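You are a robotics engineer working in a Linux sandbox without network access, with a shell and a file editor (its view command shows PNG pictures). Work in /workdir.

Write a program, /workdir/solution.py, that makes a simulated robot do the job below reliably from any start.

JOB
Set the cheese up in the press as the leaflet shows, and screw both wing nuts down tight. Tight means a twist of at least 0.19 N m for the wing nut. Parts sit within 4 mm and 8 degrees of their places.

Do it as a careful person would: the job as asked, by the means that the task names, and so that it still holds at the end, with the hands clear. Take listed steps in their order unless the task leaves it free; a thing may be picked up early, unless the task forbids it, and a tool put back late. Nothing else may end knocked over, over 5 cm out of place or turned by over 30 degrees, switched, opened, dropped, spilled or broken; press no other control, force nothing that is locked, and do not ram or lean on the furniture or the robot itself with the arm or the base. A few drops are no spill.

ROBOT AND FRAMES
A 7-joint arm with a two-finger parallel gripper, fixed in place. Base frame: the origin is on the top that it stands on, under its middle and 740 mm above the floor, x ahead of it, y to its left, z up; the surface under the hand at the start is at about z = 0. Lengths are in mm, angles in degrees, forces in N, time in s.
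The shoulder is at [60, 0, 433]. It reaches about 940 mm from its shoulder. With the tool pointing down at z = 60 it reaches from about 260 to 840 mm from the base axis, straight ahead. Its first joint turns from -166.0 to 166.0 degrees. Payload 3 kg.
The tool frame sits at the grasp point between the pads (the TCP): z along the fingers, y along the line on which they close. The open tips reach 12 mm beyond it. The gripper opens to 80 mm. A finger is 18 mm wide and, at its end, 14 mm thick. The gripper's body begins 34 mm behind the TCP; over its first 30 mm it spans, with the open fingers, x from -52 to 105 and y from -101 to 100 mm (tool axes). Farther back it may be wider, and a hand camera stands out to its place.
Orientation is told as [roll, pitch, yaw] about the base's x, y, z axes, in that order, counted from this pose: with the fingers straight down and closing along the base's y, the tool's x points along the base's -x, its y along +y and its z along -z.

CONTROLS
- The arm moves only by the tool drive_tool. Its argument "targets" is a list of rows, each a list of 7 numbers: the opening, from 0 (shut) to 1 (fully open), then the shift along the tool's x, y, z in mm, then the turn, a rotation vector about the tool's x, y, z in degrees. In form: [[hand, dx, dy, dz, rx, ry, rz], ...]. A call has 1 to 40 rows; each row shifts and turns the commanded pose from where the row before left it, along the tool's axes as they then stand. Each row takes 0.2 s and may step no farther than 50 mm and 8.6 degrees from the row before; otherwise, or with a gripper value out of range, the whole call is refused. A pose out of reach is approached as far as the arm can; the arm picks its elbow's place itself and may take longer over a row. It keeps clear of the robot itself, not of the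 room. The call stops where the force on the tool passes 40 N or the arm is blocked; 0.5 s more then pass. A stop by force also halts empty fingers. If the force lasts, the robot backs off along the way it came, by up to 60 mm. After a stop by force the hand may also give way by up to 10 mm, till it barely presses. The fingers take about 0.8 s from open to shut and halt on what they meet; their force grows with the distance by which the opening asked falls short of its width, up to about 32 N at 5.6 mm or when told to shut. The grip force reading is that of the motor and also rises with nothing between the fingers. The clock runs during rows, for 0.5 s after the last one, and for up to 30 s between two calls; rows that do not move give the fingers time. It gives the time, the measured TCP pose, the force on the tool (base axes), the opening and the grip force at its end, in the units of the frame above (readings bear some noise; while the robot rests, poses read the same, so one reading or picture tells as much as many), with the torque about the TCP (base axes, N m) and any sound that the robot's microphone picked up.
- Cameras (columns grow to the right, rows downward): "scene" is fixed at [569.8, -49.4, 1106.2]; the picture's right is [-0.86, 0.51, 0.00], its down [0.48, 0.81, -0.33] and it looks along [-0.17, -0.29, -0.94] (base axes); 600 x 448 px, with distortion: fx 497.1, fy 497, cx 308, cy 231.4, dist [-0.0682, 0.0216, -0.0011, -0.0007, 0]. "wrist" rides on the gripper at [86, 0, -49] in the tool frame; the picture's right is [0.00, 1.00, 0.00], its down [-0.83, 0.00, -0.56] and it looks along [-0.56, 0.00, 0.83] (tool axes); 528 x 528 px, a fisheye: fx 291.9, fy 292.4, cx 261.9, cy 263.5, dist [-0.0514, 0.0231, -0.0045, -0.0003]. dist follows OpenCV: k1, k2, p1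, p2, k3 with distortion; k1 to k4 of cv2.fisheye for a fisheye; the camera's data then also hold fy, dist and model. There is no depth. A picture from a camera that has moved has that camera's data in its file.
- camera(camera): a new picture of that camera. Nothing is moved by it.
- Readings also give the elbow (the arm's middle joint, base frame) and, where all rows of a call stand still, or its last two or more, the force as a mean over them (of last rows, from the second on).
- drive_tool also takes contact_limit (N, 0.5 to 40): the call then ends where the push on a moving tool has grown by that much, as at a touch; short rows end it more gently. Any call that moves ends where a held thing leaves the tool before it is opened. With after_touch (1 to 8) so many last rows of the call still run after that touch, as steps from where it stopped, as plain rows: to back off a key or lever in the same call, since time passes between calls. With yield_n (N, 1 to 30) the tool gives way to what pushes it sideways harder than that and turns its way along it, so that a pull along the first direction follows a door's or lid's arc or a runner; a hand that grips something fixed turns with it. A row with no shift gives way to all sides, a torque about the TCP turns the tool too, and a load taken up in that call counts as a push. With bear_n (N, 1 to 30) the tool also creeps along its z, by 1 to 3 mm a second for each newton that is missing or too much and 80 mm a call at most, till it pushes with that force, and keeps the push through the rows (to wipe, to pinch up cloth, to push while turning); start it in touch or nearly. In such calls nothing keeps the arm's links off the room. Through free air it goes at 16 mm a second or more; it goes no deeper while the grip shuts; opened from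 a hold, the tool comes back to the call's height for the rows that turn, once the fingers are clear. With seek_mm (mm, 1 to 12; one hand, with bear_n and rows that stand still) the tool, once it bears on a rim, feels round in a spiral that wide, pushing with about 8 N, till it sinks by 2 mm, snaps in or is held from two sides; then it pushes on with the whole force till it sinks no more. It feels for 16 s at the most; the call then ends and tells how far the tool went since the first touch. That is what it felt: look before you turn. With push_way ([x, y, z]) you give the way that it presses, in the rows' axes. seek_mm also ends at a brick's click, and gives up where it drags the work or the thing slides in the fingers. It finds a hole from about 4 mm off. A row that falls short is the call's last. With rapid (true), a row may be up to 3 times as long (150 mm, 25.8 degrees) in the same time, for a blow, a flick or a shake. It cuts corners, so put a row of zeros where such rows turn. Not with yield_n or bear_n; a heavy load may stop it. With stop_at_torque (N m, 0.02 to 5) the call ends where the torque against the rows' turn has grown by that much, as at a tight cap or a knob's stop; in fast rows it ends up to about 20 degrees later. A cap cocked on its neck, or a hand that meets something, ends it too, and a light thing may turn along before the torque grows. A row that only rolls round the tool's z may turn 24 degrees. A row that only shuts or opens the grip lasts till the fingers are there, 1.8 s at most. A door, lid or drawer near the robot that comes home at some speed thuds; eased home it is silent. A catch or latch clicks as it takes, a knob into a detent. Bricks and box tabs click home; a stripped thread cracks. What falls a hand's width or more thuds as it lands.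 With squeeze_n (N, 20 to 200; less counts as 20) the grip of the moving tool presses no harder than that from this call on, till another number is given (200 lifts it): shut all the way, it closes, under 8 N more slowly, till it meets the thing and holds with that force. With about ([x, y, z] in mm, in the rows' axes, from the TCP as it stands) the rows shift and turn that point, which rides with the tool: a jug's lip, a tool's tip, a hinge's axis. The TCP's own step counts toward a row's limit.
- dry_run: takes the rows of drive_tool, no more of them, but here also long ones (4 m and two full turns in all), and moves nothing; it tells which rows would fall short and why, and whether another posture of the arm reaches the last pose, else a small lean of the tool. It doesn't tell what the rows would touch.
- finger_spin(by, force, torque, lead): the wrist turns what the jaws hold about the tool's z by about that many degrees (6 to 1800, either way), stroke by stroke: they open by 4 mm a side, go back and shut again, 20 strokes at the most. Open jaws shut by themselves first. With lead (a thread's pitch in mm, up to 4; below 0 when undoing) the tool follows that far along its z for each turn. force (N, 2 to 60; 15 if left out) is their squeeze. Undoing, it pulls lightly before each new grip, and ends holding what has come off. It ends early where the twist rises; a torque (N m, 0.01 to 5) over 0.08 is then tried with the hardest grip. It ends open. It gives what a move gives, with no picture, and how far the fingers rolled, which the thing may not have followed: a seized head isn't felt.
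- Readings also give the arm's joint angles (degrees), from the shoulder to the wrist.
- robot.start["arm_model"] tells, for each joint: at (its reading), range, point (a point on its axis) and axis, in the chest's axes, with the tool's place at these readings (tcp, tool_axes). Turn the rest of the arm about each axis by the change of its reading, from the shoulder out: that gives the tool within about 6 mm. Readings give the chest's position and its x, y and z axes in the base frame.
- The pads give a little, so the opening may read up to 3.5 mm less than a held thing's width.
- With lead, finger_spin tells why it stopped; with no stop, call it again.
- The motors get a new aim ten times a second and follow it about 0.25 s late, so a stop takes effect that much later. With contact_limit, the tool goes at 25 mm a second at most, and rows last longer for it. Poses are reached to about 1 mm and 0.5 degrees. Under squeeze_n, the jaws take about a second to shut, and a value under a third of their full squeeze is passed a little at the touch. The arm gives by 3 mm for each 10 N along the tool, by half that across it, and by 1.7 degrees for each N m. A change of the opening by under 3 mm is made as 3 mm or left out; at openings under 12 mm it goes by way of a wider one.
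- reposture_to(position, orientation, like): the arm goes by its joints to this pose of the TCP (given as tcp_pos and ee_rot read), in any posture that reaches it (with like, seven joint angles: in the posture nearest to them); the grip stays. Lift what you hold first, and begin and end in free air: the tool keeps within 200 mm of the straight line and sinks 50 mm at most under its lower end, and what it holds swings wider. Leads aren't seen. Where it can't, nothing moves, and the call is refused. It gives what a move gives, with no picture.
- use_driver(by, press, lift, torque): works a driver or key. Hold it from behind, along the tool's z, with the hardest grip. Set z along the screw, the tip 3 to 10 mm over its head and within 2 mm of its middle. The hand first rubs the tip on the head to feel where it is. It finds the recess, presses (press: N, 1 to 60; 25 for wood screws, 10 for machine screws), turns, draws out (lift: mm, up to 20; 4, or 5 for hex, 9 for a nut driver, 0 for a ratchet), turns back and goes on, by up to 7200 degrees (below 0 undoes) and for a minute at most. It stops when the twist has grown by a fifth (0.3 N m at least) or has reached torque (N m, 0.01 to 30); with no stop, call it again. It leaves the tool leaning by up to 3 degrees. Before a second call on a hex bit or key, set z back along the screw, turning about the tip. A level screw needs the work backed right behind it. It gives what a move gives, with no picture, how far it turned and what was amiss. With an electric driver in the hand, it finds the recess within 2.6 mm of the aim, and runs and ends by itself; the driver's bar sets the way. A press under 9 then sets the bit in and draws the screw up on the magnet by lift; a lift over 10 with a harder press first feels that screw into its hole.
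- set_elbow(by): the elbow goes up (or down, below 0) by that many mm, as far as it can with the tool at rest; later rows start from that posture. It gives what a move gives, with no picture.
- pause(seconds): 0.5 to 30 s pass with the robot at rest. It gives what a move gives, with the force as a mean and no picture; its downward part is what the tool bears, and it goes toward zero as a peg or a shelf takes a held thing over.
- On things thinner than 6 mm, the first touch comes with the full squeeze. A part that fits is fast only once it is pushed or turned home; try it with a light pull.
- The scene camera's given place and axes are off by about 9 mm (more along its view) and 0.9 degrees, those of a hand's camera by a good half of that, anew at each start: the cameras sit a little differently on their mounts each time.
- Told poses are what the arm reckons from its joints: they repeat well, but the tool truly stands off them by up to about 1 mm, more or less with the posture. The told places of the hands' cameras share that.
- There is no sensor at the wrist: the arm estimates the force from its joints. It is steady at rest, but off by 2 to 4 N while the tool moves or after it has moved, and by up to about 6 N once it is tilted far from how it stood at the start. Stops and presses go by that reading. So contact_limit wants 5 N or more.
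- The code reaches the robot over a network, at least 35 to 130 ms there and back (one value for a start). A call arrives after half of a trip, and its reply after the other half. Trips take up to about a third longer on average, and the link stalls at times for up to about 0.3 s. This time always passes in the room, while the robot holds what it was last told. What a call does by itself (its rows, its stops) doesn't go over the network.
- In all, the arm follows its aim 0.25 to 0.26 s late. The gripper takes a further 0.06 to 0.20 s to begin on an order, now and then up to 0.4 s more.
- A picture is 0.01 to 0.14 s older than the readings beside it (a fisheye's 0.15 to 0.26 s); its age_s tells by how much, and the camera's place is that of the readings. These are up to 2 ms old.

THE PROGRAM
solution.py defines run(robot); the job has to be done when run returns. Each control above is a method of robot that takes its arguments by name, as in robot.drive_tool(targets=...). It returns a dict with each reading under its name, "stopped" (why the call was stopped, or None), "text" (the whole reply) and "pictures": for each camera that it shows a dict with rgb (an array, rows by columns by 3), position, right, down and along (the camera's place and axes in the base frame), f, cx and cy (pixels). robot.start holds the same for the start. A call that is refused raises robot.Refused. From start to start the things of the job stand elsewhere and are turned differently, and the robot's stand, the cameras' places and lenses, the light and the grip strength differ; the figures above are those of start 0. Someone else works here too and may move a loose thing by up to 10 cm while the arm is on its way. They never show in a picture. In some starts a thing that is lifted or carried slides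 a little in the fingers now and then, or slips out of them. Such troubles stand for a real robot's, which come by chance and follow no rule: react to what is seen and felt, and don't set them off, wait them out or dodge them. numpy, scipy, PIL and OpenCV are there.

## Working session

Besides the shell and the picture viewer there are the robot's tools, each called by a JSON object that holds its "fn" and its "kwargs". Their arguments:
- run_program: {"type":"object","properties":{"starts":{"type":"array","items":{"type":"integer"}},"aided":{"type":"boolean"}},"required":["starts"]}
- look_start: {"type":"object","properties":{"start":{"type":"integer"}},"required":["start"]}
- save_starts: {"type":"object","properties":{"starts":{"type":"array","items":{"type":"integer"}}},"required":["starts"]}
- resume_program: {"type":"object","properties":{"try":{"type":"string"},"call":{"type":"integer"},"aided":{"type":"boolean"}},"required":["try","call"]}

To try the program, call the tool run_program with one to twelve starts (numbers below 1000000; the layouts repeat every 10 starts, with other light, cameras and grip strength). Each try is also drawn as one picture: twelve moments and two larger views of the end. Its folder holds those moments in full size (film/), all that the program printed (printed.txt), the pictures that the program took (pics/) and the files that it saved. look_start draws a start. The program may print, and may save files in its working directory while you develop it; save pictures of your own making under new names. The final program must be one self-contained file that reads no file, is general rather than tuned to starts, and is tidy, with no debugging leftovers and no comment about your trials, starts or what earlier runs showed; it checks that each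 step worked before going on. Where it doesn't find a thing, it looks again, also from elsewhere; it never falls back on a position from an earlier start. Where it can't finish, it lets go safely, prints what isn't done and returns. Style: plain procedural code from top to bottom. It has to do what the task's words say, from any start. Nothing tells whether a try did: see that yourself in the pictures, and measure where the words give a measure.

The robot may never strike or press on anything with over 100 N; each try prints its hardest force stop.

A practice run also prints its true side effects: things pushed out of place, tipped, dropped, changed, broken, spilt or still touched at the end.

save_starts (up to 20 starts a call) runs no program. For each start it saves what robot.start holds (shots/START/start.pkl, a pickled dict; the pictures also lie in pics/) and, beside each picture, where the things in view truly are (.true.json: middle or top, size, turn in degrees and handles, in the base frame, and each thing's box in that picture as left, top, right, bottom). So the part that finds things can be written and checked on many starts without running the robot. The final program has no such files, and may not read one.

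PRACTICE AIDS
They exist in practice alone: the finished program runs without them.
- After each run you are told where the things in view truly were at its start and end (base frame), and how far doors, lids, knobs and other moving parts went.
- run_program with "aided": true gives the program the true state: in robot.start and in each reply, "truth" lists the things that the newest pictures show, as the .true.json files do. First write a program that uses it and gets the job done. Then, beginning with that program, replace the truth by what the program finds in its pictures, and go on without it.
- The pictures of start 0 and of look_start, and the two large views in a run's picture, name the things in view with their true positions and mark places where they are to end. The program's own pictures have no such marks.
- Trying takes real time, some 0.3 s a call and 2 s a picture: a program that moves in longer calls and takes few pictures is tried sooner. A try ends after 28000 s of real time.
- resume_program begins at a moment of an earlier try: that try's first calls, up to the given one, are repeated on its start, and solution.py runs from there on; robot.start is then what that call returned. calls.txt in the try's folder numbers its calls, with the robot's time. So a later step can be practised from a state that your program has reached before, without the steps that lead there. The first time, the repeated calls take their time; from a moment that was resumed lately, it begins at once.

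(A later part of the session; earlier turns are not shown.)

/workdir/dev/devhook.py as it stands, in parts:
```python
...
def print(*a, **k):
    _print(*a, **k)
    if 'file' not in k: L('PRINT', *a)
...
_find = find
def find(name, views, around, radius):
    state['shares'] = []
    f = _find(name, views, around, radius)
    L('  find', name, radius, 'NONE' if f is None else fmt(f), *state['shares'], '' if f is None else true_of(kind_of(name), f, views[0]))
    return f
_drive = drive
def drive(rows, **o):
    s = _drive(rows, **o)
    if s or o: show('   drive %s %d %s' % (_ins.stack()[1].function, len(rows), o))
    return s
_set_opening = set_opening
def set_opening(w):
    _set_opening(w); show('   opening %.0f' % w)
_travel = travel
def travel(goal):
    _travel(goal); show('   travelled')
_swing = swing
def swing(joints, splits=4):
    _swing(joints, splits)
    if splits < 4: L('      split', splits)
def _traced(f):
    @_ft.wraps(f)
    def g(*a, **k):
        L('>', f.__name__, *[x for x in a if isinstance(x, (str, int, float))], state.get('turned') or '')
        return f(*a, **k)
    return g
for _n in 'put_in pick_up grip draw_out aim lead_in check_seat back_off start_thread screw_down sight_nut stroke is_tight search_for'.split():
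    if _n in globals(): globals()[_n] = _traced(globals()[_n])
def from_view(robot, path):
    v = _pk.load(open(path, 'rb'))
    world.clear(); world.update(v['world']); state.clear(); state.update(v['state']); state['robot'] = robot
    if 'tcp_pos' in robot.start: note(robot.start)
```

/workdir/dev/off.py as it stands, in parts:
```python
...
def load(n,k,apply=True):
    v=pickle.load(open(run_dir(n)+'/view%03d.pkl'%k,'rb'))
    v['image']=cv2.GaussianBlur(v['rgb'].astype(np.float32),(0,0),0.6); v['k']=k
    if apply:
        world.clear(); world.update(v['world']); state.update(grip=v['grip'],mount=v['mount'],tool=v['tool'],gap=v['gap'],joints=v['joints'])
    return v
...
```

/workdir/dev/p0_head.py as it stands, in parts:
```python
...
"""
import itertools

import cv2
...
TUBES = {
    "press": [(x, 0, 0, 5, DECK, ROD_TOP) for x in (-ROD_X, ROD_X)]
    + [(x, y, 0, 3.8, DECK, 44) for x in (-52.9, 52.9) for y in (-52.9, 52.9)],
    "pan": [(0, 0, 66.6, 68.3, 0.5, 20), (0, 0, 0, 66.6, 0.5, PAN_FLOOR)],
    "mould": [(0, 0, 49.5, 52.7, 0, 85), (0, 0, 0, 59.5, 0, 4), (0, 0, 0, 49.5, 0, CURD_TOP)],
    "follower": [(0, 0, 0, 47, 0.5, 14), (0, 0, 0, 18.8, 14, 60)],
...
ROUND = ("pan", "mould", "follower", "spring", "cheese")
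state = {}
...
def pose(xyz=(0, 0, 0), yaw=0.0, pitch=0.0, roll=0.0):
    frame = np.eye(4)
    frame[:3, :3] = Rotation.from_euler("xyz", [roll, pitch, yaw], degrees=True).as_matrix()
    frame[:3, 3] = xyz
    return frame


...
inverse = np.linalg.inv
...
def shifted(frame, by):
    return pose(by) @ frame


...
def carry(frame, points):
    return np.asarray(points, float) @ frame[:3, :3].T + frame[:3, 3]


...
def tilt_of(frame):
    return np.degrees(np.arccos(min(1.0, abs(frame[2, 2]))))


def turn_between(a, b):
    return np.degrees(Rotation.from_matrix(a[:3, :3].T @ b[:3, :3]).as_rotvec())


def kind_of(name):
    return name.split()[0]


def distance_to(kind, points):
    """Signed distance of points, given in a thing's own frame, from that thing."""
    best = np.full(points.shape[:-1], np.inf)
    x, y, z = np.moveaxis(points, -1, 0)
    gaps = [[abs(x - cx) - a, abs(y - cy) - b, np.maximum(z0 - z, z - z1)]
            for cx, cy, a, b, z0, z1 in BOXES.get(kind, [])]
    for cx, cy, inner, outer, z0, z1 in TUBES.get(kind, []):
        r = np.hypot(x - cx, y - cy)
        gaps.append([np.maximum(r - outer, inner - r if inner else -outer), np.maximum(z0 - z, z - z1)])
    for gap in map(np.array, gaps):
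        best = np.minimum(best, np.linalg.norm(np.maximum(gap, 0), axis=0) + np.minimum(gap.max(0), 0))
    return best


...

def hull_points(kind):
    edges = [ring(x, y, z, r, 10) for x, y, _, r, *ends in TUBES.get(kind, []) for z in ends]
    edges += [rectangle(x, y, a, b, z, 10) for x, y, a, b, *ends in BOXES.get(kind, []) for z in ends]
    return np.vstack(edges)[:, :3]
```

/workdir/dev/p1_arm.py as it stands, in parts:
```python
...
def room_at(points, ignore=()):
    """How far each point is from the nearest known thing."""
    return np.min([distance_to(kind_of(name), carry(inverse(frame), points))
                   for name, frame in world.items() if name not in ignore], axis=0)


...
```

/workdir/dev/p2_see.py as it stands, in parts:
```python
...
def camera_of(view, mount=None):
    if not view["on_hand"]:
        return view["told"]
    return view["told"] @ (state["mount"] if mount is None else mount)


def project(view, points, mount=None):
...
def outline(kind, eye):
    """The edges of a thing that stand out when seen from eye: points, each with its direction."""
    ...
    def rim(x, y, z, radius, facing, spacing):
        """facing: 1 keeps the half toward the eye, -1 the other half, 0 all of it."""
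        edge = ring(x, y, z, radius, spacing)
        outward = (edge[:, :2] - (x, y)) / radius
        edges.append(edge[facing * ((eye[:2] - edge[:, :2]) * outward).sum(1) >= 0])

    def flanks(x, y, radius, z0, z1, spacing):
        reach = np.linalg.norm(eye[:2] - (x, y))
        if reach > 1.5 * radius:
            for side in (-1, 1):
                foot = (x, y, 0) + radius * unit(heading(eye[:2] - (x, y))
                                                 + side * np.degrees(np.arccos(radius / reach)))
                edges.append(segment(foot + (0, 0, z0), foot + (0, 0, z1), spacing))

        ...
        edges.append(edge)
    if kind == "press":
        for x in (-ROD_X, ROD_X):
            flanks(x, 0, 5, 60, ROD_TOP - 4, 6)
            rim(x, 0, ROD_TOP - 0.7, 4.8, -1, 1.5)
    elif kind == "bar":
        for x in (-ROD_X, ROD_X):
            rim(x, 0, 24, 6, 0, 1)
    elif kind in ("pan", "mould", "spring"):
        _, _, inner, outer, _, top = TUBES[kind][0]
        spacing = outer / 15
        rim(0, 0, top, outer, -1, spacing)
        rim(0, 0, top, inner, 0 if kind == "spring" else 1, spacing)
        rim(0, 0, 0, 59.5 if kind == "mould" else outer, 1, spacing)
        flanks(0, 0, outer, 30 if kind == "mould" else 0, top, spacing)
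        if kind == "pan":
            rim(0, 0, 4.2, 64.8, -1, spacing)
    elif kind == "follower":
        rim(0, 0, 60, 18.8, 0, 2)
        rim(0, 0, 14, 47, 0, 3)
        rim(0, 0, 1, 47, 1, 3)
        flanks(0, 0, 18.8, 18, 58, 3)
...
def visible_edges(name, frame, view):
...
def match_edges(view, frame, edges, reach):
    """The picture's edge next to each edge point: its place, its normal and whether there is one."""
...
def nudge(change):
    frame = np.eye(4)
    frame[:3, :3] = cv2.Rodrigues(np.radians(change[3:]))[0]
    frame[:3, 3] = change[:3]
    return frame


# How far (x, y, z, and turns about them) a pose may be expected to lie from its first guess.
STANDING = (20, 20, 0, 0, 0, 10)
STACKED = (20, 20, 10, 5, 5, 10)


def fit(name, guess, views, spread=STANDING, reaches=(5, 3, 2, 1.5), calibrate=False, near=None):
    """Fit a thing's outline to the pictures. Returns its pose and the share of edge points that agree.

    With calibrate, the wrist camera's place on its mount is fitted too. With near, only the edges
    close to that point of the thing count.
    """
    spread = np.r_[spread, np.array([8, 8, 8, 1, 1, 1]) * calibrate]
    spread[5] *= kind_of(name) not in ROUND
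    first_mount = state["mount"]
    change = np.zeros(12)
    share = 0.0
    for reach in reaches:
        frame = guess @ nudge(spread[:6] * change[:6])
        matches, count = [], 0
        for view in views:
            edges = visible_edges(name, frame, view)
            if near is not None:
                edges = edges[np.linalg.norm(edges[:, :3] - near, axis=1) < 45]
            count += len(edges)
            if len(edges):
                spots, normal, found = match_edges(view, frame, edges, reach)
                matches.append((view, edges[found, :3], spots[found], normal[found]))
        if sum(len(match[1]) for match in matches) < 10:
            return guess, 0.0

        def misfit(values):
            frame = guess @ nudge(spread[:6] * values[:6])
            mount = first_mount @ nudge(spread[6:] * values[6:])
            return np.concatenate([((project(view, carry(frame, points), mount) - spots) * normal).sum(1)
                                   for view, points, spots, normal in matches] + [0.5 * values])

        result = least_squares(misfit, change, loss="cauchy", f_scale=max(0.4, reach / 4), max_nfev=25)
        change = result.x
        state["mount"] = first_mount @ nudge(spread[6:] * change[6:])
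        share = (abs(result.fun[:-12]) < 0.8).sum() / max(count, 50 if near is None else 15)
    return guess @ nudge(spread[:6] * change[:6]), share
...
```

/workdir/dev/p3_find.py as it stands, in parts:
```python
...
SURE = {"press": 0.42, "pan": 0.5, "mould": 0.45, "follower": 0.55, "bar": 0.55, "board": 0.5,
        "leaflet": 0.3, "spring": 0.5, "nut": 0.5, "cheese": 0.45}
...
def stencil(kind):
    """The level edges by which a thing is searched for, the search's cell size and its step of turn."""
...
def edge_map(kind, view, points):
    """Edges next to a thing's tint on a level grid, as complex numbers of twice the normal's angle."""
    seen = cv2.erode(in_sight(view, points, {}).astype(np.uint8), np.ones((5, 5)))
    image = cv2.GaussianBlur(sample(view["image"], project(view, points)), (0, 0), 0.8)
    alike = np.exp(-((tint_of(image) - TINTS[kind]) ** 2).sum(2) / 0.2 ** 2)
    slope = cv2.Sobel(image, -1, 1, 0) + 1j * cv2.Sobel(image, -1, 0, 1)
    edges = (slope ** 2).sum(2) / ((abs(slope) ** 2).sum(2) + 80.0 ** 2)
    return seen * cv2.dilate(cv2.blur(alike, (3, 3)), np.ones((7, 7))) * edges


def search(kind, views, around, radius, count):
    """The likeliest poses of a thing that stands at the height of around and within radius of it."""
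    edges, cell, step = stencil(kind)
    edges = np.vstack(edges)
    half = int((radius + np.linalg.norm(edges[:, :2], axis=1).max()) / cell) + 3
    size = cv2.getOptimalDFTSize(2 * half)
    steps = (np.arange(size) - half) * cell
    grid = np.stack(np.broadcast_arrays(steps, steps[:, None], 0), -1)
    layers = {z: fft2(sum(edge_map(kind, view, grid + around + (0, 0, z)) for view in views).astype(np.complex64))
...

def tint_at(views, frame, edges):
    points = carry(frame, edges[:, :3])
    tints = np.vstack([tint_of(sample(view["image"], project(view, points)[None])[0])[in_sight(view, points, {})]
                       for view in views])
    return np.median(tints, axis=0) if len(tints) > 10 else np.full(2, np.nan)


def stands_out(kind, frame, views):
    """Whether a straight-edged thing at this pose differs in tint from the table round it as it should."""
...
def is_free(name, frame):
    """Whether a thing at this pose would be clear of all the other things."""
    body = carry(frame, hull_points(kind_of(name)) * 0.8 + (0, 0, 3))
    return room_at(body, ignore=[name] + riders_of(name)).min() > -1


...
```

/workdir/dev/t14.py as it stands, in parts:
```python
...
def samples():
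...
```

View /workdir/v/a.png

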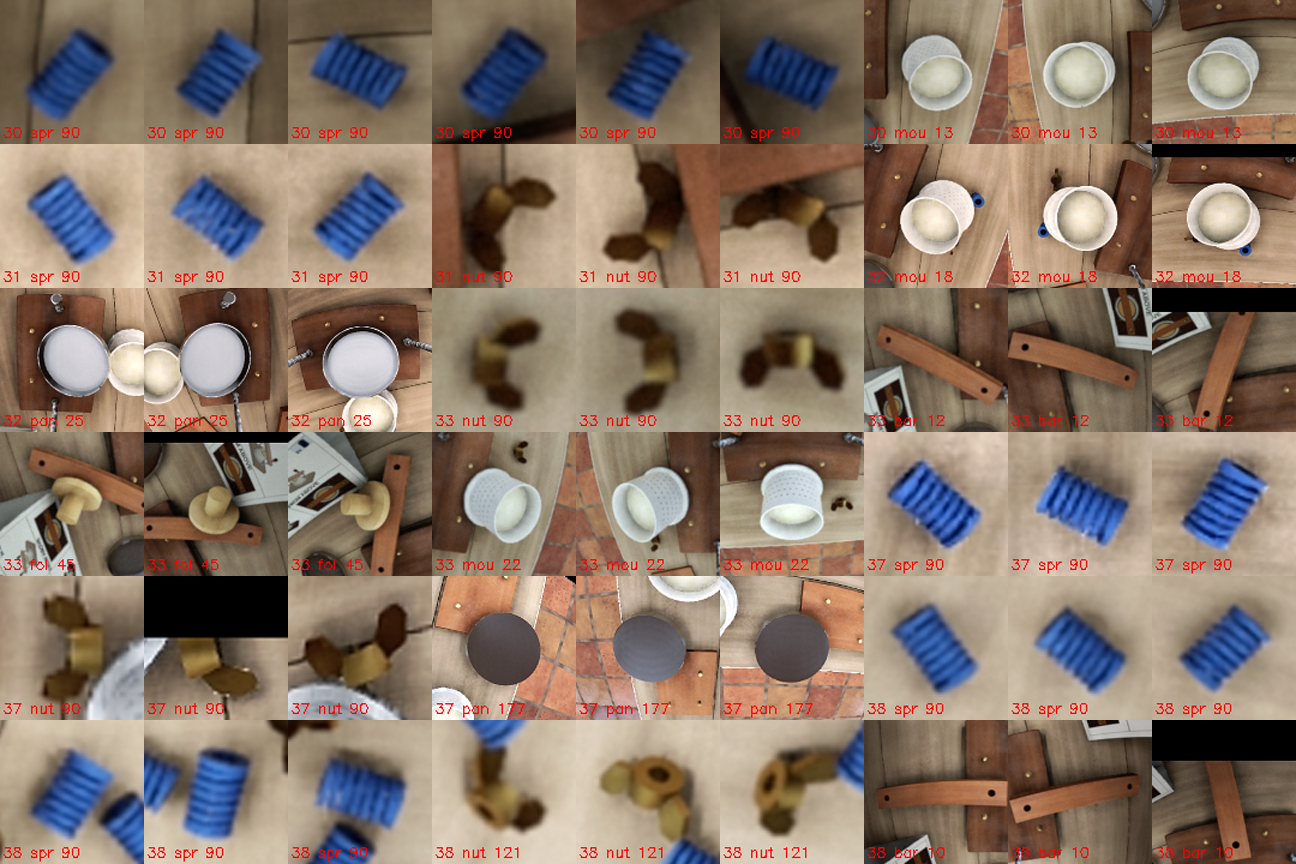

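```bash
cd /workdir/dev; mkdir -p old1; cp p*.py devhook.py old1/
python3 - <<'EOF'
import re
s=open('p0_head.py').read()
s=s.replace('''    return np.degrees(np.arccos(min(1.0, abs(frame[2, 2]))))''','''    return np.degrees(np.arccos(np.clip(frame[2, 2], -1, 1)))''')
s=s.replace('''def distance_to(kind, points):''','''def spun(kind, frame, angle):
    """The same pose of a thing, with its frame spun about its axis by as much of angle as its shape allows."""
    return frame @ pose(yaw=angle if kind in ROUND else 180 * round(angle / 180))


def distance_to(kind, points):''')
s=s.replace('''def hull_points(kind):''','''@functools.cache
def hull_points(kind):''').replace("import itertools\n","import functools\nimport itertools\n")
s=s.replace('''    return np.vstack(edges)[:, :3]
''','''    return np.vstack(edges)[:, :3]


def bottom_of(kind, frame):
    return carry(frame, hull_points(kind))[:, 2].min()
''')
open('p0_head.py','w').write(s)

s=open('p2_see.py').read()
s=s.replace('''    elif kind in ("pan", "mould", "spring"):
        _, _, inner, outer, _, top = TUBES[kind][0]
        spacing = outer / 15
        rim(0, 0, top, outer, -1, spacing)
        rim(0, 0, top, inner, 0 if kind == "spring" else 1, spacing)
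''','''    elif kind == "spring":
        for z, facing in ((36, -1 if eye[2] > 36 else 1), (0, -1 if eye[2] < 0 else 1)):
            rim(0, 0, z, 12, facing, 0.8)
            if facing < 0 and abs(eye[2] - z) > 0.5 * np.linalg.norm(eye[:2]):
                rim(0, 0, z, 6.4, 0, 0.8)
        flanks(0, 0, 12, 0, 36, 0.8)
    elif kind in ("pan", "mould"):
        _, _, inner, outer, _, top = TUBES[kind][0]
        spacing = outer / 15
        rim(0, 0, top, outer, -1, spacing)
        rim(0, 0, top, inner, 1, spacing)
''')
a=s.index('# How far (x, y, z, and turns')
s=s[:a]+'''# How far (x, y, z, and turns about them) a pose may be expected to lie from its first guess.
STANDING = (20, 20, 0, 0, 0, 10)
FREE = (8, 8, 8, 8, 8, 8)


def fit(name, guess, views, spread=STANDING, reaches=(5, 3, 2, 1.5), pivot=None, near=None, calibrate=False):
    """Fit a thing's outline to the pictures. Returns its pose and the share of edge points that agree.

    The spread is counted in the axes of pivot, or of the thing. With near, only the edges close to
    that point of the thing count. With calibrate, the wrist camera's place on its mount is fitted too.
    """
    spread = np.r_[spread, np.array([8, 8, 8, 1, 1, 1]) * calibrate]
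    spread[5] *= kind_of(name) not in ROUND
    pivot = guess if pivot is None else pivot
    from_pivot, first_mount = inverse(pivot) @ guess, state["mount"]

    def poses(values):
        return pivot @ nudge(spread[:6] * values[:6]) @ from_pivot, first_mount @ nudge(spread[6:] * values[6:])

    def misfit(values, matches):
        frame, mount = poses(values)
        return np.concatenate([((project(view, carry(frame, points), mount) - spots) * normal).sum(1)
                               for view, points, spots, normal in matches] + [0.5 * values])

    frame, change, share = guess, np.zeros(12), 0.0
    for reach in reaches:
        matches, count = [], 0
        for view in views:
            edges = visible_edges(name, frame, view)
            if near is not None:
                edges = edges[np.linalg.norm(edges[:, :3] - near, axis=1) < 45]
            count += len(edges)
            if len(edges):
                spots, normal, found = match_edges(view, frame, edges, reach)
                matches.append((view, edges[found, :3], spots[found], normal[found]))
        if sum(len(match[1]) for match in matches) < 10:
            return guess, 0.0
        result = least_squares(misfit, change, args=(matches,), loss="cauchy", f_scale=max(0.4, reach / 4),
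                               max_nfev=25)
        change = result.x
        frame, state["mount"] = poses(change)
        share = (abs(result.fun[:-12]) < 0.8).sum() / max(count, 50 if near is None else 15)
    return frame, share


def fit_near(name, guess, views, spread, pivot=None):
    """The best of several fits, begun to all sides of the guess."""
    pivot = guess if pivot is None else pivot
    starts = [np.zeros(6)] + [side * 0.8 * step for step in np.diag(spread) if step.max() > 2 for side in (-1, 1)]
    fits = [fit(name, pivot @ nudge(start) @ inverse(pivot) @ guess, views, spread, reaches, pivot)
            for start in starts for reaches in ((3, 2, 1.5), (10, 6, 4, 2.5, 1.5))]
    return max(fits, key=lambda found: found[1] - 0.004 * np.linalg.norm(turn_between(guess, found[0])))


'''
open('p2_see.py','w').write(s)

s=open('p3_find.py').read()
a=s.index('def search(kind'); b=s.index('def tint_at')
s=s[:a]+'''def level_grid(kind, radius, cell):
    """A grid about the origin, wide enough for a thing anywhere within radius."""
    half = int((radius + np.linalg.norm(hull_points(kind), axis=1).max()) / cell) + 3
    steps = (np.arange(cv2.getOptimalDFTSize(2 * half)) - half) * cell
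    return np.stack(np.broadcast_arrays(steps, steps[:, None], 0), -1)


def spectrum(points, directions, grid):
    """The filter that sums an edge map along these edges."""
    marks = np.zeros(grid.shape[:2], np.complex64)
    spots = np.round(points / (grid[0, 1, 0] - grid[0, 0, 0])).astype(int) % len(grid)
    np.add.at(marks, (spots[:, 1], spots[:, 0]), -np.exp(2j * np.arctan2(directions[:, 1], directions[:, 0])))
    return fft2(marks).conj()


def peaks(trials, grid, radius, count):
    """The best poses and their scores, from trials of a pose and its scores when shifted over the grid."""
    best, winner, poses = np.zeros(grid.shape[:2]), np.zeros(grid.shape[:2], int), []
    for frame, score in trials:
        winner[score > best] = len(poses)
        best = np.maximum(best, score)
        poses.append(frame)
    best[np.linalg.norm(grid, axis=2) > radius] = 0
    found = []
    for _ in range(count):
        spot = np.unravel_index(best.argmax(), best.shape)
        found.append((shifted(poses[winner[spot]], grid[spot]), best[spot]))
        best[np.linalg.norm(grid - grid[spot], axis=2) < min(radius / 10, 10 * (grid[0, 1, 0] - grid[0, 0, 0]))] = 0
    return found


def upright_trials(kind, views, around, grid):
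    """Scores of a thing that stands at the height of around, in each of its turns."""
    edges, _, step = stencil(kind)
    edges = np.vstack(edges)
    layers = {z: fft2(sum(edge_map(kind, view, grid + around + (0, 0, z)) for view in views))
              for z in set(edges[:, 2])}
    for turn in range(0, 360 if kind == "leaflet" else 180, step):
        points, directions = (carry(pose(yaw=turn), part) for part in (edges[:, :3], edges[:, 3:]))
        total = sum(layer * spectrum(points[edges[:, 2] == z], directions[edges[:, 2] == z], grid)
                    for z, layer in layers.items())
        yield pose(around, turn), ifft2(total).real / len(edges)


def attitudes(kind):
    """The ways in which a part may lie after a fall."""
    if kind == "bar":
        return [pose(yaw=yaw, pitch=pitch) for yaw in range(0, 180, 3) for pitch in (-12, 0, 12)]
    tilts = {"spring": (45, 90), "nut": (40, 90, 121), "follower": (15, 30, 45)}.get(kind, (12, 24))
    upright = [pose(yaw=yaw) for yaw in range(0, 180, 10 if kind == "nut" else 180)]
    return upright + [pose(yaw=yaw, roll=tilt) for tilt in tilts for yaw in range(0, 360, 30 if tilt < 60 else 10)]


def fallen_trials(kind, views, around, grid, heights):
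    """Scores of a part whose middle is near around and at one of the heights, in each of its attitudes."""
    layers = {z: [fft2(edge_map(kind, view, grid + (*around[:2], z))) for view in views] for z in heights}
    for attitude in attitudes(kind):
        frame = attitude @ pose(-middle_of(kind))
        filters, count = [], 0
        for view in views:
            eye = camera_of(view)[:3, 3] - around
            edges = outline(kind, carry(inverse(frame), eye))
            ends = carry(frame, [edges[:, :3], edges[:, :3] + edges[:, 3:]])
            cast = eye + (ends - eye) * eye[2] / (eye[2] - ends[..., 2:])
            filters.append(spectrum(cast[0], cast[1] - cast[0], grid))
            count += len(edges)
        for z in heights:
            if z + bottom_of(kind, frame) > -10:
                total = sum(layer * one for layer, one in zip(layers[z], filters))
                yield shifted(frame, (*around[:2], z)), ifft2(total).real / count


'''+s[b:]
s=s.replace('''    return seen * cv2.dilate(cv2.blur(alike, (3, 3)), np.ones((7, 7))) * edges''','''    return (seen * cv2.dilate(cv2.blur(alike, (3, 3)), np.ones((7, 7))) * edges).astype(np.complex64)''')
a=s.index('def find(name')
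s=s[:a]+'''def find(name, views, around, radius):
    """Search the pictures for an upright thing at the height of around. Returns its pose, or None."""
    kind, found = kind_of(name), []
    grid = level_grid(kind, radius, stencil(kind)[1])
    for guess, score in peaks(upright_trials(kind, views, np.asarray(around, float), grid), grid, radius, 5):
        if score > 0.1 and is_free(name, guess) and stands_out(kind, guess, views):
            frame, share = fit(name, guess, views)
            if share > SURE[kind]:
                found.append((score * share, frame))
    return max(found, key=lambda entry: entry[0])[1] if found else None


def find_fallen(name, views, around, radius):
    """Search the pictures for a part that may lie in any way and on anything. Returns its pose, or None."""
    kind, found = kind_of(name), []
    middle, cell = middle_of(kind), stencil(kind)[1]
    wide, close = level_grid(kind, radius, cell), level_grid(kind, 25, cell)
    heights = np.arange(10, 135, 15)
    for rough, _ in peaks(fallen_trials(kind, views, np.r_[around[:2], 30], wide, heights), wide, radius, 6):
        centre = carry(rough, middle)
        if room_at(centre) < -3: continue
        trials = fallen_trials(kind, views, centre, close, centre[2] + np.arange(-18, 19, 6))
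        for guess, score in peaks(trials, close, 25, 3):
            if score > 0.1:
                frame, share = fit(name, guess, views, FREE, pivot=guess @ pose(middle))
                if is_free(name, frame):
                    found.append((score * share, frame, score, share))
    state['found']=sorted(found, key=lambda entry: -entry[0])
    return max(found, key=lambda entry: entry[0])[1] if found else None


'''
open('p3_find.py','w').write(s)
s=open('p0_head.py').read()
s=s.replace('''def bottom_of(kind, frame):''','''def middle_of(kind):
    return np.array([0, 0, hull_points(kind)[:, 2].max() / 2])


def bottom_of(kind, frame):''')
open('p0_head.py','w').write(s)
EOF
python3 --version
cat > t15.py <<'EOF'
from t14 import *
import off
ims=[]
for s in samples():
    kind=kind_of(s['name'])
    if len(sys.argv)>1 and kind not in sys.argv[1:]: continue
    V=[load(s['d'],k) for k in s['ks'][:3]]
    t=time.time()
    f=find_fallen(s['name'],V,s['drop'],180)
    print(s['d'][-2:],s['name'],'true',s['c'],s['tilt'],'%.0fs'%(time.time()-t))
    for _,fr,sc,sh in state['found'][:5]:
        print('     score %.2f share %.2f tilt %.0f err'%(sc,sh,tilt_of(fr)),(carry(fr,middle_of(kind))-s['c']).round(1),'bottom %.0f'%bottom_of(kind,fr))
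EOF
python3 t15.py spring nut
```

```text
Python 3.13.15
30 spring 1 true [ 468. -356.   11.] 90 8s
     score 0.47 share 0.71 tilt 87 err [-0.7 -1.2  0.9] bottom -1
     score 0.46 share 0.71 tilt 88 err [-0.7 -1.2  0.8] bottom -1
     score 0.46 share 0.71 tilt 88 err [-0.7 -1.2  0.8] bottom -1
     score 0.46 share 0.71 tilt 92 err [-0.8 -1.2  1. ] bottom -1
     score 0.45 share 0.71 tilt 88 err [-0.7 -1.2  0.8] bottom -1
30 spring 2 true [ 242. -319.   11.] 90 7s
     score 0.36 share 0.64 tilt 91 err [0.5 0.1 1.2] bottom -0
     score 0.35 share 0.65 tilt 91 err [-0.7  0.2  1.8] bottom 1
     score 0.35 share 0.65 tilt 91 err [-0.7  0.2  1.8] bottom 1
     score 0.36 share 0.64 tilt 91 err [-0.7  0.2  1.8] bottom 1
     score 0.27 share 0.65 tilt 91 err [-0.7  0.2  1.9] bottom 1
30 nut 2 true [ 292. -263.   14.] 0 13s
     score 0.45 share 0.92 tilt 1 err [-0.5  0.1  0.9] bottom 2
     score 0.44 share 0.92 tilt 1 err [-0.5  0.1  0.9] bottom 2
     score 0.44 share 0.92 tilt 1 err [-0.5  0.1  0.9] bottom 2
     score 0.44 share 0.92 tilt 1 err [-0.5  0.1  0.9] bottom 2
     score 0.43 share 0.92 tilt 1 err [-0.5  0.1  0.9] bottom 2
31 spring 1 true [ 457. -220.   11.] 90 7s
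     score 0.46 share 0.65 tilt 89 err [ 0.3 -0.8 -0. ] bottom -1
     score 0.38 share 0.66 tilt 89 err [ 0.3 -0.8 -0.1] bottom -1
     score 0.36 share 0.66 tilt 89 err [ 0.3 -0.8 -0.1] bottom -1
31 nut 1 true [ 428. -343.   10.] 90 14s
     score 0.39 share 0.71 tilt 89 err [-0.1 -0.7  2.6] bottom 2
     score 0.38 share 0.71 tilt 89 err [-0.1 -0.7  2.6] bottom 2
     score 0.38 share 0.71 tilt 89 err [-0.1 -0.7  2.6] bottom 2
     score 0.38 share 0.71 tilt 89 err [-0.1 -0.7  2.6] bottom 2
     score 0.30 share 0.71 tilt 90 err [-0.1 -0.7  2.7] bottom 2
31 spring 2 true [ 340. -247.   18.] 0 7s
     score 0.67 share 0.91 tilt 1 err [ 0.5 -0.1  1.7] bottom 1
     score 0.67 share 0.91 tilt 1 err [ 0.5 -0.1  1.7] bottom 1
     score 0.66 share 0.91 tilt 1 err [ 0.5 -0.1  1.7] bottom 1
     score 0.65 share 0.91 tilt 1 err [ 0.5 -0.1  1.7] bottom 1
     score 0.65 share 0.91 tilt 1 err [ 0.5 -0.1  1.7] bottom 1
32 spring 1 true [530. 135.  18.] 0 7s
     score 0.74 share 0.97 tilt 1 err [0.1 2.1 1.6] bottom 1
     score 0.73 share 0.97 tilt 1 err [0.1 2.1 1.6] bottom 1
     score 0.73 share 0.97 tilt 1 err [0.1 2.1 1.6] bottom 1
     score 0.72 share 0.97 tilt 1 err [0.1 2.1 1.6] bottom 1
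     score 0.71 share 0.97 tilt 1 err [0.1 2.1 1.6] bottom 1
32 nut 1 true [629. 126.  14.] 0 14s
     score 0.41 share 0.91 tilt 1 err [1.3 1.4 0.7] bottom 2
     score 0.40 share 0.90 tilt 1 err [1.3 1.4 0.7] bottom 2
     score 0.40 share 0.90 tilt 1 err [1.3 1.4 0.7] bottom 2
     score 0.40 share 0.90 tilt 1 err [1.3 1.4 0.7] bottom 2
     score 0.40 share 0.90 tilt 1 err [1.3 1.4 0.7] bottom 2
33 spring 1 true [294. -67.  28.] 0 7s
     score 0.56 share 0.79 tilt 2 err [0.2 1.1 2.1] bottom 12
     score 0.55 share 0.79 tilt 2 err [0.2 1.1 2.1] bottom 12
     score 0.54 share 0.79 tilt 2 err [0.2 1.1 2.1] bottom 12
     score 0.51 share 0.79 tilt 2 err [0.2 1.1 2.1] bottom 12
     score 0.51 share 0.79 tilt 2 err [0.2 1.1 2.1] bottom 12
33 nut 1 true [ 475. -152.   11.] 90 15s
     score 0.26 share 0.70 tilt 88 err [ 0.2 -0.9  0.7] bottom 1
     score 0.26 share 0.70 tilt 88 err [ 0.2 -0.9  0.7] bottom 1
     score 0.25 share 0.70 tilt 88 err [ 0.2 -0.9  0.7] bottom 1
     score 0.24 share 0.65 tilt 87 err [ 0.7 -1.3  2.3] bottom 1
     score 0.23 share 0.65 tilt 87 err [ 0.7 -1.3  2.3] bottom 1
37 spring 1 true [533. 149.  11.] 90 7s
     score 0.49 share 0.74 tilt 90 err [-0.1 -0.7 -0.6] bottom -2
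     score 0.40 share 0.73 tilt 90 err [-0.1 -0.7 -0.5] bottom -2
     score 0.36 share 0.74 tilt 90 err [-0.1 -0.7 -0.5] bottom -2
37 nut 1 true [537.  41.  14.] 0 14s
     score 0.41 share 0.94 tilt 1 err [ 0.2 -0.6 -1.4] bottom -1
     score 0.41 share 0.94 tilt 1 err [ 0.2 -0.6 -1.3] bottom -1
     score 0.41 share 0.94 tilt 1 err [ 0.2 -0.6 -1.4] bottom -1
     score 0.41 share 0.94 tilt 1 err [ 0.2 -0.6 -1.4] bottom -1
     score 0.37 share 0.95 tilt 1 err [ 0.3 -0.6 -1.4] bottom -1
37 spring 2 true [458.  33.  18.] 0 7s
     score 0.66 share 0.91 tilt 1 err [ 0.3 -0.4  0.4] bottom 0
     score 0.66 share 0.91 tilt 1 err [ 0.3 -0.4  0.4] bottom 0
     score 0.65 share 0.91 tilt 1 err [ 0.3 -0.4  0.4] bottom 0
     score 0.64 share 0.91 tilt 1 err [ 0.3 -0.4  0.4] bottom 0
     score 0.63 share 0.91 tilt 1 err [ 0.3 -0.4  0.4] bottom 0
37 nut 2 true [639.  59.  11.] 90 14s
     score 0.35 share 0.93 tilt 1 err [-101.5  -18.7    2.8] bottom 1
     score 0.34 share 0.93 tilt 1 err [-101.5  -18.7    2.8] bottom 1
     score 0.33 share 0.93 tilt 1 err [-101.5  -18.7    2.8] bottom 1
     score 0.31 share 0.92 tilt 1 err [-101.5  -18.7    2.8] bottom 1
     score 0.30 share 0.92 tilt 1 err [-101.5  -18.7    2.8] bottom 1
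38 spring 1 true [434. 238.  11.] 90 7s
     score 0.49 share 0.68 tilt 90 err [-0.4 -0.3 -1.8] bottom -3
     score 0.42 share 0.67 tilt 90 err [-0.4 -0.3 -1.7] bottom -3
     score 0.38 share 0.68 tilt 90 err [-0.4 -0.3 -1.7] bottom -3
38 nut 1 true [468. 169.  14.] 0 14s
     score 0.37 share 0.84 tilt 1 err [-0.8 -0.  -1.9] bottom -1
     score 0.36 share 0.85 tilt 1 err [-0.8  0.  -2. ] bottom -1
     score 0.35 share 0.85 tilt 1 err [-0.8  0.  -2. ] bottom -1
     score 0.34 share 0.84 tilt 1 err [-0.7 -0.  -1.8] bottom -1
     score 0.33 share 0.83 tilt 1 err [-0.8 -0.  -2. ] bottom -1
38 spring 2 true [427. 199.  11.] 90 7s
     score 0.52 share 0.79 tilt 85 err [ 6.9 39.5 -1.8] bottom -4
     score 0.51 share 0.79 tilt 85 err [ 6.9 39.5 -1.8] bottom -4
     score 0.51 share 0.80 tilt 85 err [ 6.9 39.5 -1.8] bottom -4
     score 0.51 share 0.79 tilt 85 err [ 6.9 39.5 -1.8] bottom -4
     score 0.48 share 0.81 tilt 89 err [ 0.1  0.1 -1.1] bottom -2
38 nut 2 true [464. 274.   9.] 121 15s
     score 0.28 share 0.79 tilt 1 err [   4.3 -104.8    1.3] bottom -3
     score 0.26 share 0.80 tilt 3 err [   3.8 -105.1    2.8] bottom -2
     score 0.25 share 0.79 tilt 3 err [   3.8 -105.1    2.9] bottom -2
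     score 0.25 share 0.80 tilt 123 err [-0.3 -0.5  0.5] bottom 0
     score 0.25 share 0.80 tilt 123 err [-0.3 -0.5  0.5] bottom 0
```

```bash
cd /workdir/dev; python3 - <<'EOF'
s=open('p3_find.py').read()
s=s.replace('''def peaks(trials, grid, radius, count):''','''def peaks(trials, grid, radius, count, apart):''')
s=s.replace("< min(radius / 10, 10 * (grid[0, 1, 0] - grid[0, 0, 0]))] = 0","< apart] = 0")
s=s.replace('''    grid = level_grid(kind, radius, stencil(kind)[1])
    for guess, score in peaks(upright_trials(kind, views, np.asarray(around, float), grid), grid, radius, 5):''','''    cell = stencil(kind)[1]
    grid = level_grid(kind, radius, cell)
    for guess, score in peaks(upright_trials(kind, views, np.asarray(around, float), grid), grid, radius, 5, 10 * cell):''')
s=s.replace("wide, heights), wide, radius, 6)","wide, heights), wide, radius, 6, 25)").replace("peaks(trials, close, 25, 3)","peaks(trials, close, 25, 3, 4)")
open('p3_find.py','w').write(s)
EOF
sed -i 's/\[:5\]/[:4]/' t15.py; python3 t15.py pan mould follower bar
```

```text
30 mould true [ 515. -336.   55.] 13 5s
     score 0.77 share 0.91 tilt 13 err [ 0.  -0.4  1.4] bottom 2
     score 0.76 share 0.91 tilt 13 err [ 0.  -0.4  1.4] bottom 2
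     score 0.75 share 0.91 tilt 13 err [ 0.  -0.4  1.4] bottom 2
     score 0.70 share 0.91 tilt 13 err [ 0.  -0.4  1.4] bottom 2
31 bar true [ 133. -357.   12.] 0 8s
     score 0.69 share 0.96 tilt 2 err [-0.2 -0.7  1.8] bottom 1
     score 0.47 share 0.95 tilt 2 err [-0.2 -0.7  1.8] bottom 1
     score 0.46 share 0.96 tilt 2 err [-0.2 -0.7  1.8] bottom 1
     score 0.38 share 0.96 tilt 2 err [-0.2 -0.7  1.8] bottom 1
31 follower true [ 456. -292.   30.] 0 4s
     score 0.70 share 0.86 tilt 0 err [-0.4 -0.3  0.6] bottom 1
     score 0.64 share 0.86 tilt 0 err [-0.4 -0.3  0.6] bottom 1
     score 0.63 share 0.86 tilt 0 err [-0.4 -0.3  0.7] bottom 1
     score 0.62 share 0.87 tilt 0 err [-0.4 -0.3  0.6] bottom 1
31 mould true [ 562. -353.   43.] 0 5s
     score 0.84 share 0.80 tilt 0 err [ 0.1 -0.6  1.7] bottom 2
     score 0.80 share 0.81 tilt 0 err [ 0.1 -0.6  1.7] bottom 2
     score 0.76 share 0.81 tilt 0 err [ 0.1 -0.6  1.7] bottom 2
     score 0.70 share 0.74 tilt 4 err [0.4 1.5 1.6] bottom -2
31 pan true [ 563. -484.   10.] 0 3s
     score 0.48 share 0.71 tilt 2 err [-0.5 -0.1 -0.8] bottom -3
     score 0.51 share 0.63 tilt 0 err [ 1.4 -1.3 -2.3] bottom -2
     score 0.50 share 0.63 tilt 0 err [ 1.4 -1.2 -2.3] bottom -2
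     score 0.48 share 0.64 tilt 0 err [ 1.3 -1.3 -2.2] bottom -2
32 mould true [563.  79.  59.] 18 5s
     score 0.80 share 0.90 tilt 18 err [-0.3  1.8  0.7] bottom 1
     score 0.79 share 0.91 tilt 18 err [-0.3  1.8  0.7] bottom 1
     score 0.74 share 0.90 tilt 18 err [-0.3  1.8  0.7] bottom 1
     score 0.70 share 0.90 tilt 18 err [-0.3  1.8  0.7] bottom 1
32 pan true [549. -42.  70.] 25 3s
     score 0.64 share 0.70 tilt 26 err [0.7 0.8 0.2] bottom 32
     score 0.60 share 0.69 tilt 26 err [0.7 0.8 0.1] bottom 32
     score 0.60 share 0.68 tilt 25 err [0.7 0.9 0.1] bottom 32
     score 0.57 share 0.70 tilt 26 err [0.7 0.7 0.3] bottom 32
33 bar true [ 366. -448.   36.] 12 8s
     score 0.59 share 0.91 tilt 12 err [-0.   0.4  1.9] bottom 2
     score 0.45 share 0.90 tilt 12 err [-0.   0.4  1.9] bottom 2
     score 0.44 share 0.91 tilt 12 err [-0.   0.4  1.9] bottom 2
     score 0.43 share 0.91 tilt 12 err [-0.   0.4  1.9] bottom 2
33 follower true [ 353. -505.   53.] 45 4s
     score 0.49 share 0.80 tilt 46 err [-0.1 -0.7  1.7] bottom 1
     score 0.39 share 0.80 tilt 46 err [-0.1 -0.7  1.7] bottom 0
     score 0.47 share 0.45 tilt 34 err [-1.2  5.2  1.9] bottom 4
     score 0.48 share 0.41 tilt 30 err [-1.5  4.4  4.7] bottom 9
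33 mould true [ 526. -251.   62.] 22 5s
     score 0.75 share 0.84 tilt 20 err [-0.2 -1.6  2.7] bottom 4
     score 0.68 share 0.85 tilt 20 err [-0.1 -1.6  2.7] bottom 4
     score 0.67 share 0.85 tilt 20 err [-0.1 -1.6  2.7] bottom 4
     score 0.67 share 0.85 tilt 20 err [-0.2 -1.6  2.7] bottom 4
33 pan true [ 581. -513.   10.] 0 5s
     score 0.55 share 0.56 tilt 2 err [ 0.1 -0.4 -0.1] bottom -2
     score 0.55 share 0.55 tilt 2 err [-0.  -0.4 -0. ] bottom -2
     score 0.54 share 0.55 tilt 2 err [-0.  -0.4 -0. ] bottom -2
     score 0.54 share 0.55 tilt 2 err [-0.  -0.4 -0. ] bottom -2
37 mould true [600. 114.  43.] 0 5s
     score 0.81 share 0.89 tilt 0 err [-0.2 -0.3  0.3] bottom 0
     score 0.71 share 0.90 tilt 0 err [-0.2 -0.3  0.3] bottom 0
     score 0.71 share 0.89 tilt 0 err [-0.2 -0.3  0.3] bottom 0
     score 0.71 share 0.90 tilt 0 err [-0.2 -0.3  0.3] bottom 0
37 pan true [440. 189.  17.] 177 3s
     score 0.40 share 0.52 tilt 3 err [-0.4 -0.2 -1.6] bottom 3
     score 0.39 share 0.32 tilt 25 err [ 8.5 -7.9 12.8] bottom -8
38 bar true [567. -89.  34.] 10 9s
     score 0.52 share 0.98 tilt 10 err [-0.7 -0.9  1.4] bottom 1
     score 0.46 share 0.98 tilt 10 err [-0.7 -0.9  1.4] bottom 1
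     score 0.38 share 0.98 tilt 10 err [-0.7 -0.9  1.4] bottom 1
     score 0.34 share 0.98 tilt 10 err [-0.7 -0.9  1.4] bottom 1
38 mould true [627. 214.  43.] 0 5s
     score 0.71 share 0.87 tilt 0 err [ 0.5 -0.8  0.8] bottom 1
     score 0.66 share 0.86 tilt 0 err [ 0.5 -0.8  0.8] bottom 1
     score 0.66 share 0.86 tilt 0 err [ 0.5 -0.8  0.7] bottom 1
     score 0.64 share 0.86 tilt 0 err [ 0.5 -0.8  0.8] bottom 1
38 pan true [812.  29.  10.] 0 5s
     score 0.61 share 0.70 tilt 2 err [-0.2  0.1 -1.4] bottom -3
     score 0.60 share 0.70 tilt 2 err [-0.2  0.1 -1.5] bottom -3
     score 0.60 share 0.70 tilt 2 err [-0.2  0.1 -1.5] bottom -3
     score 0.59 share 0.70 tilt 2 err [-0.2  0.1 -1.5] bottom -3
```

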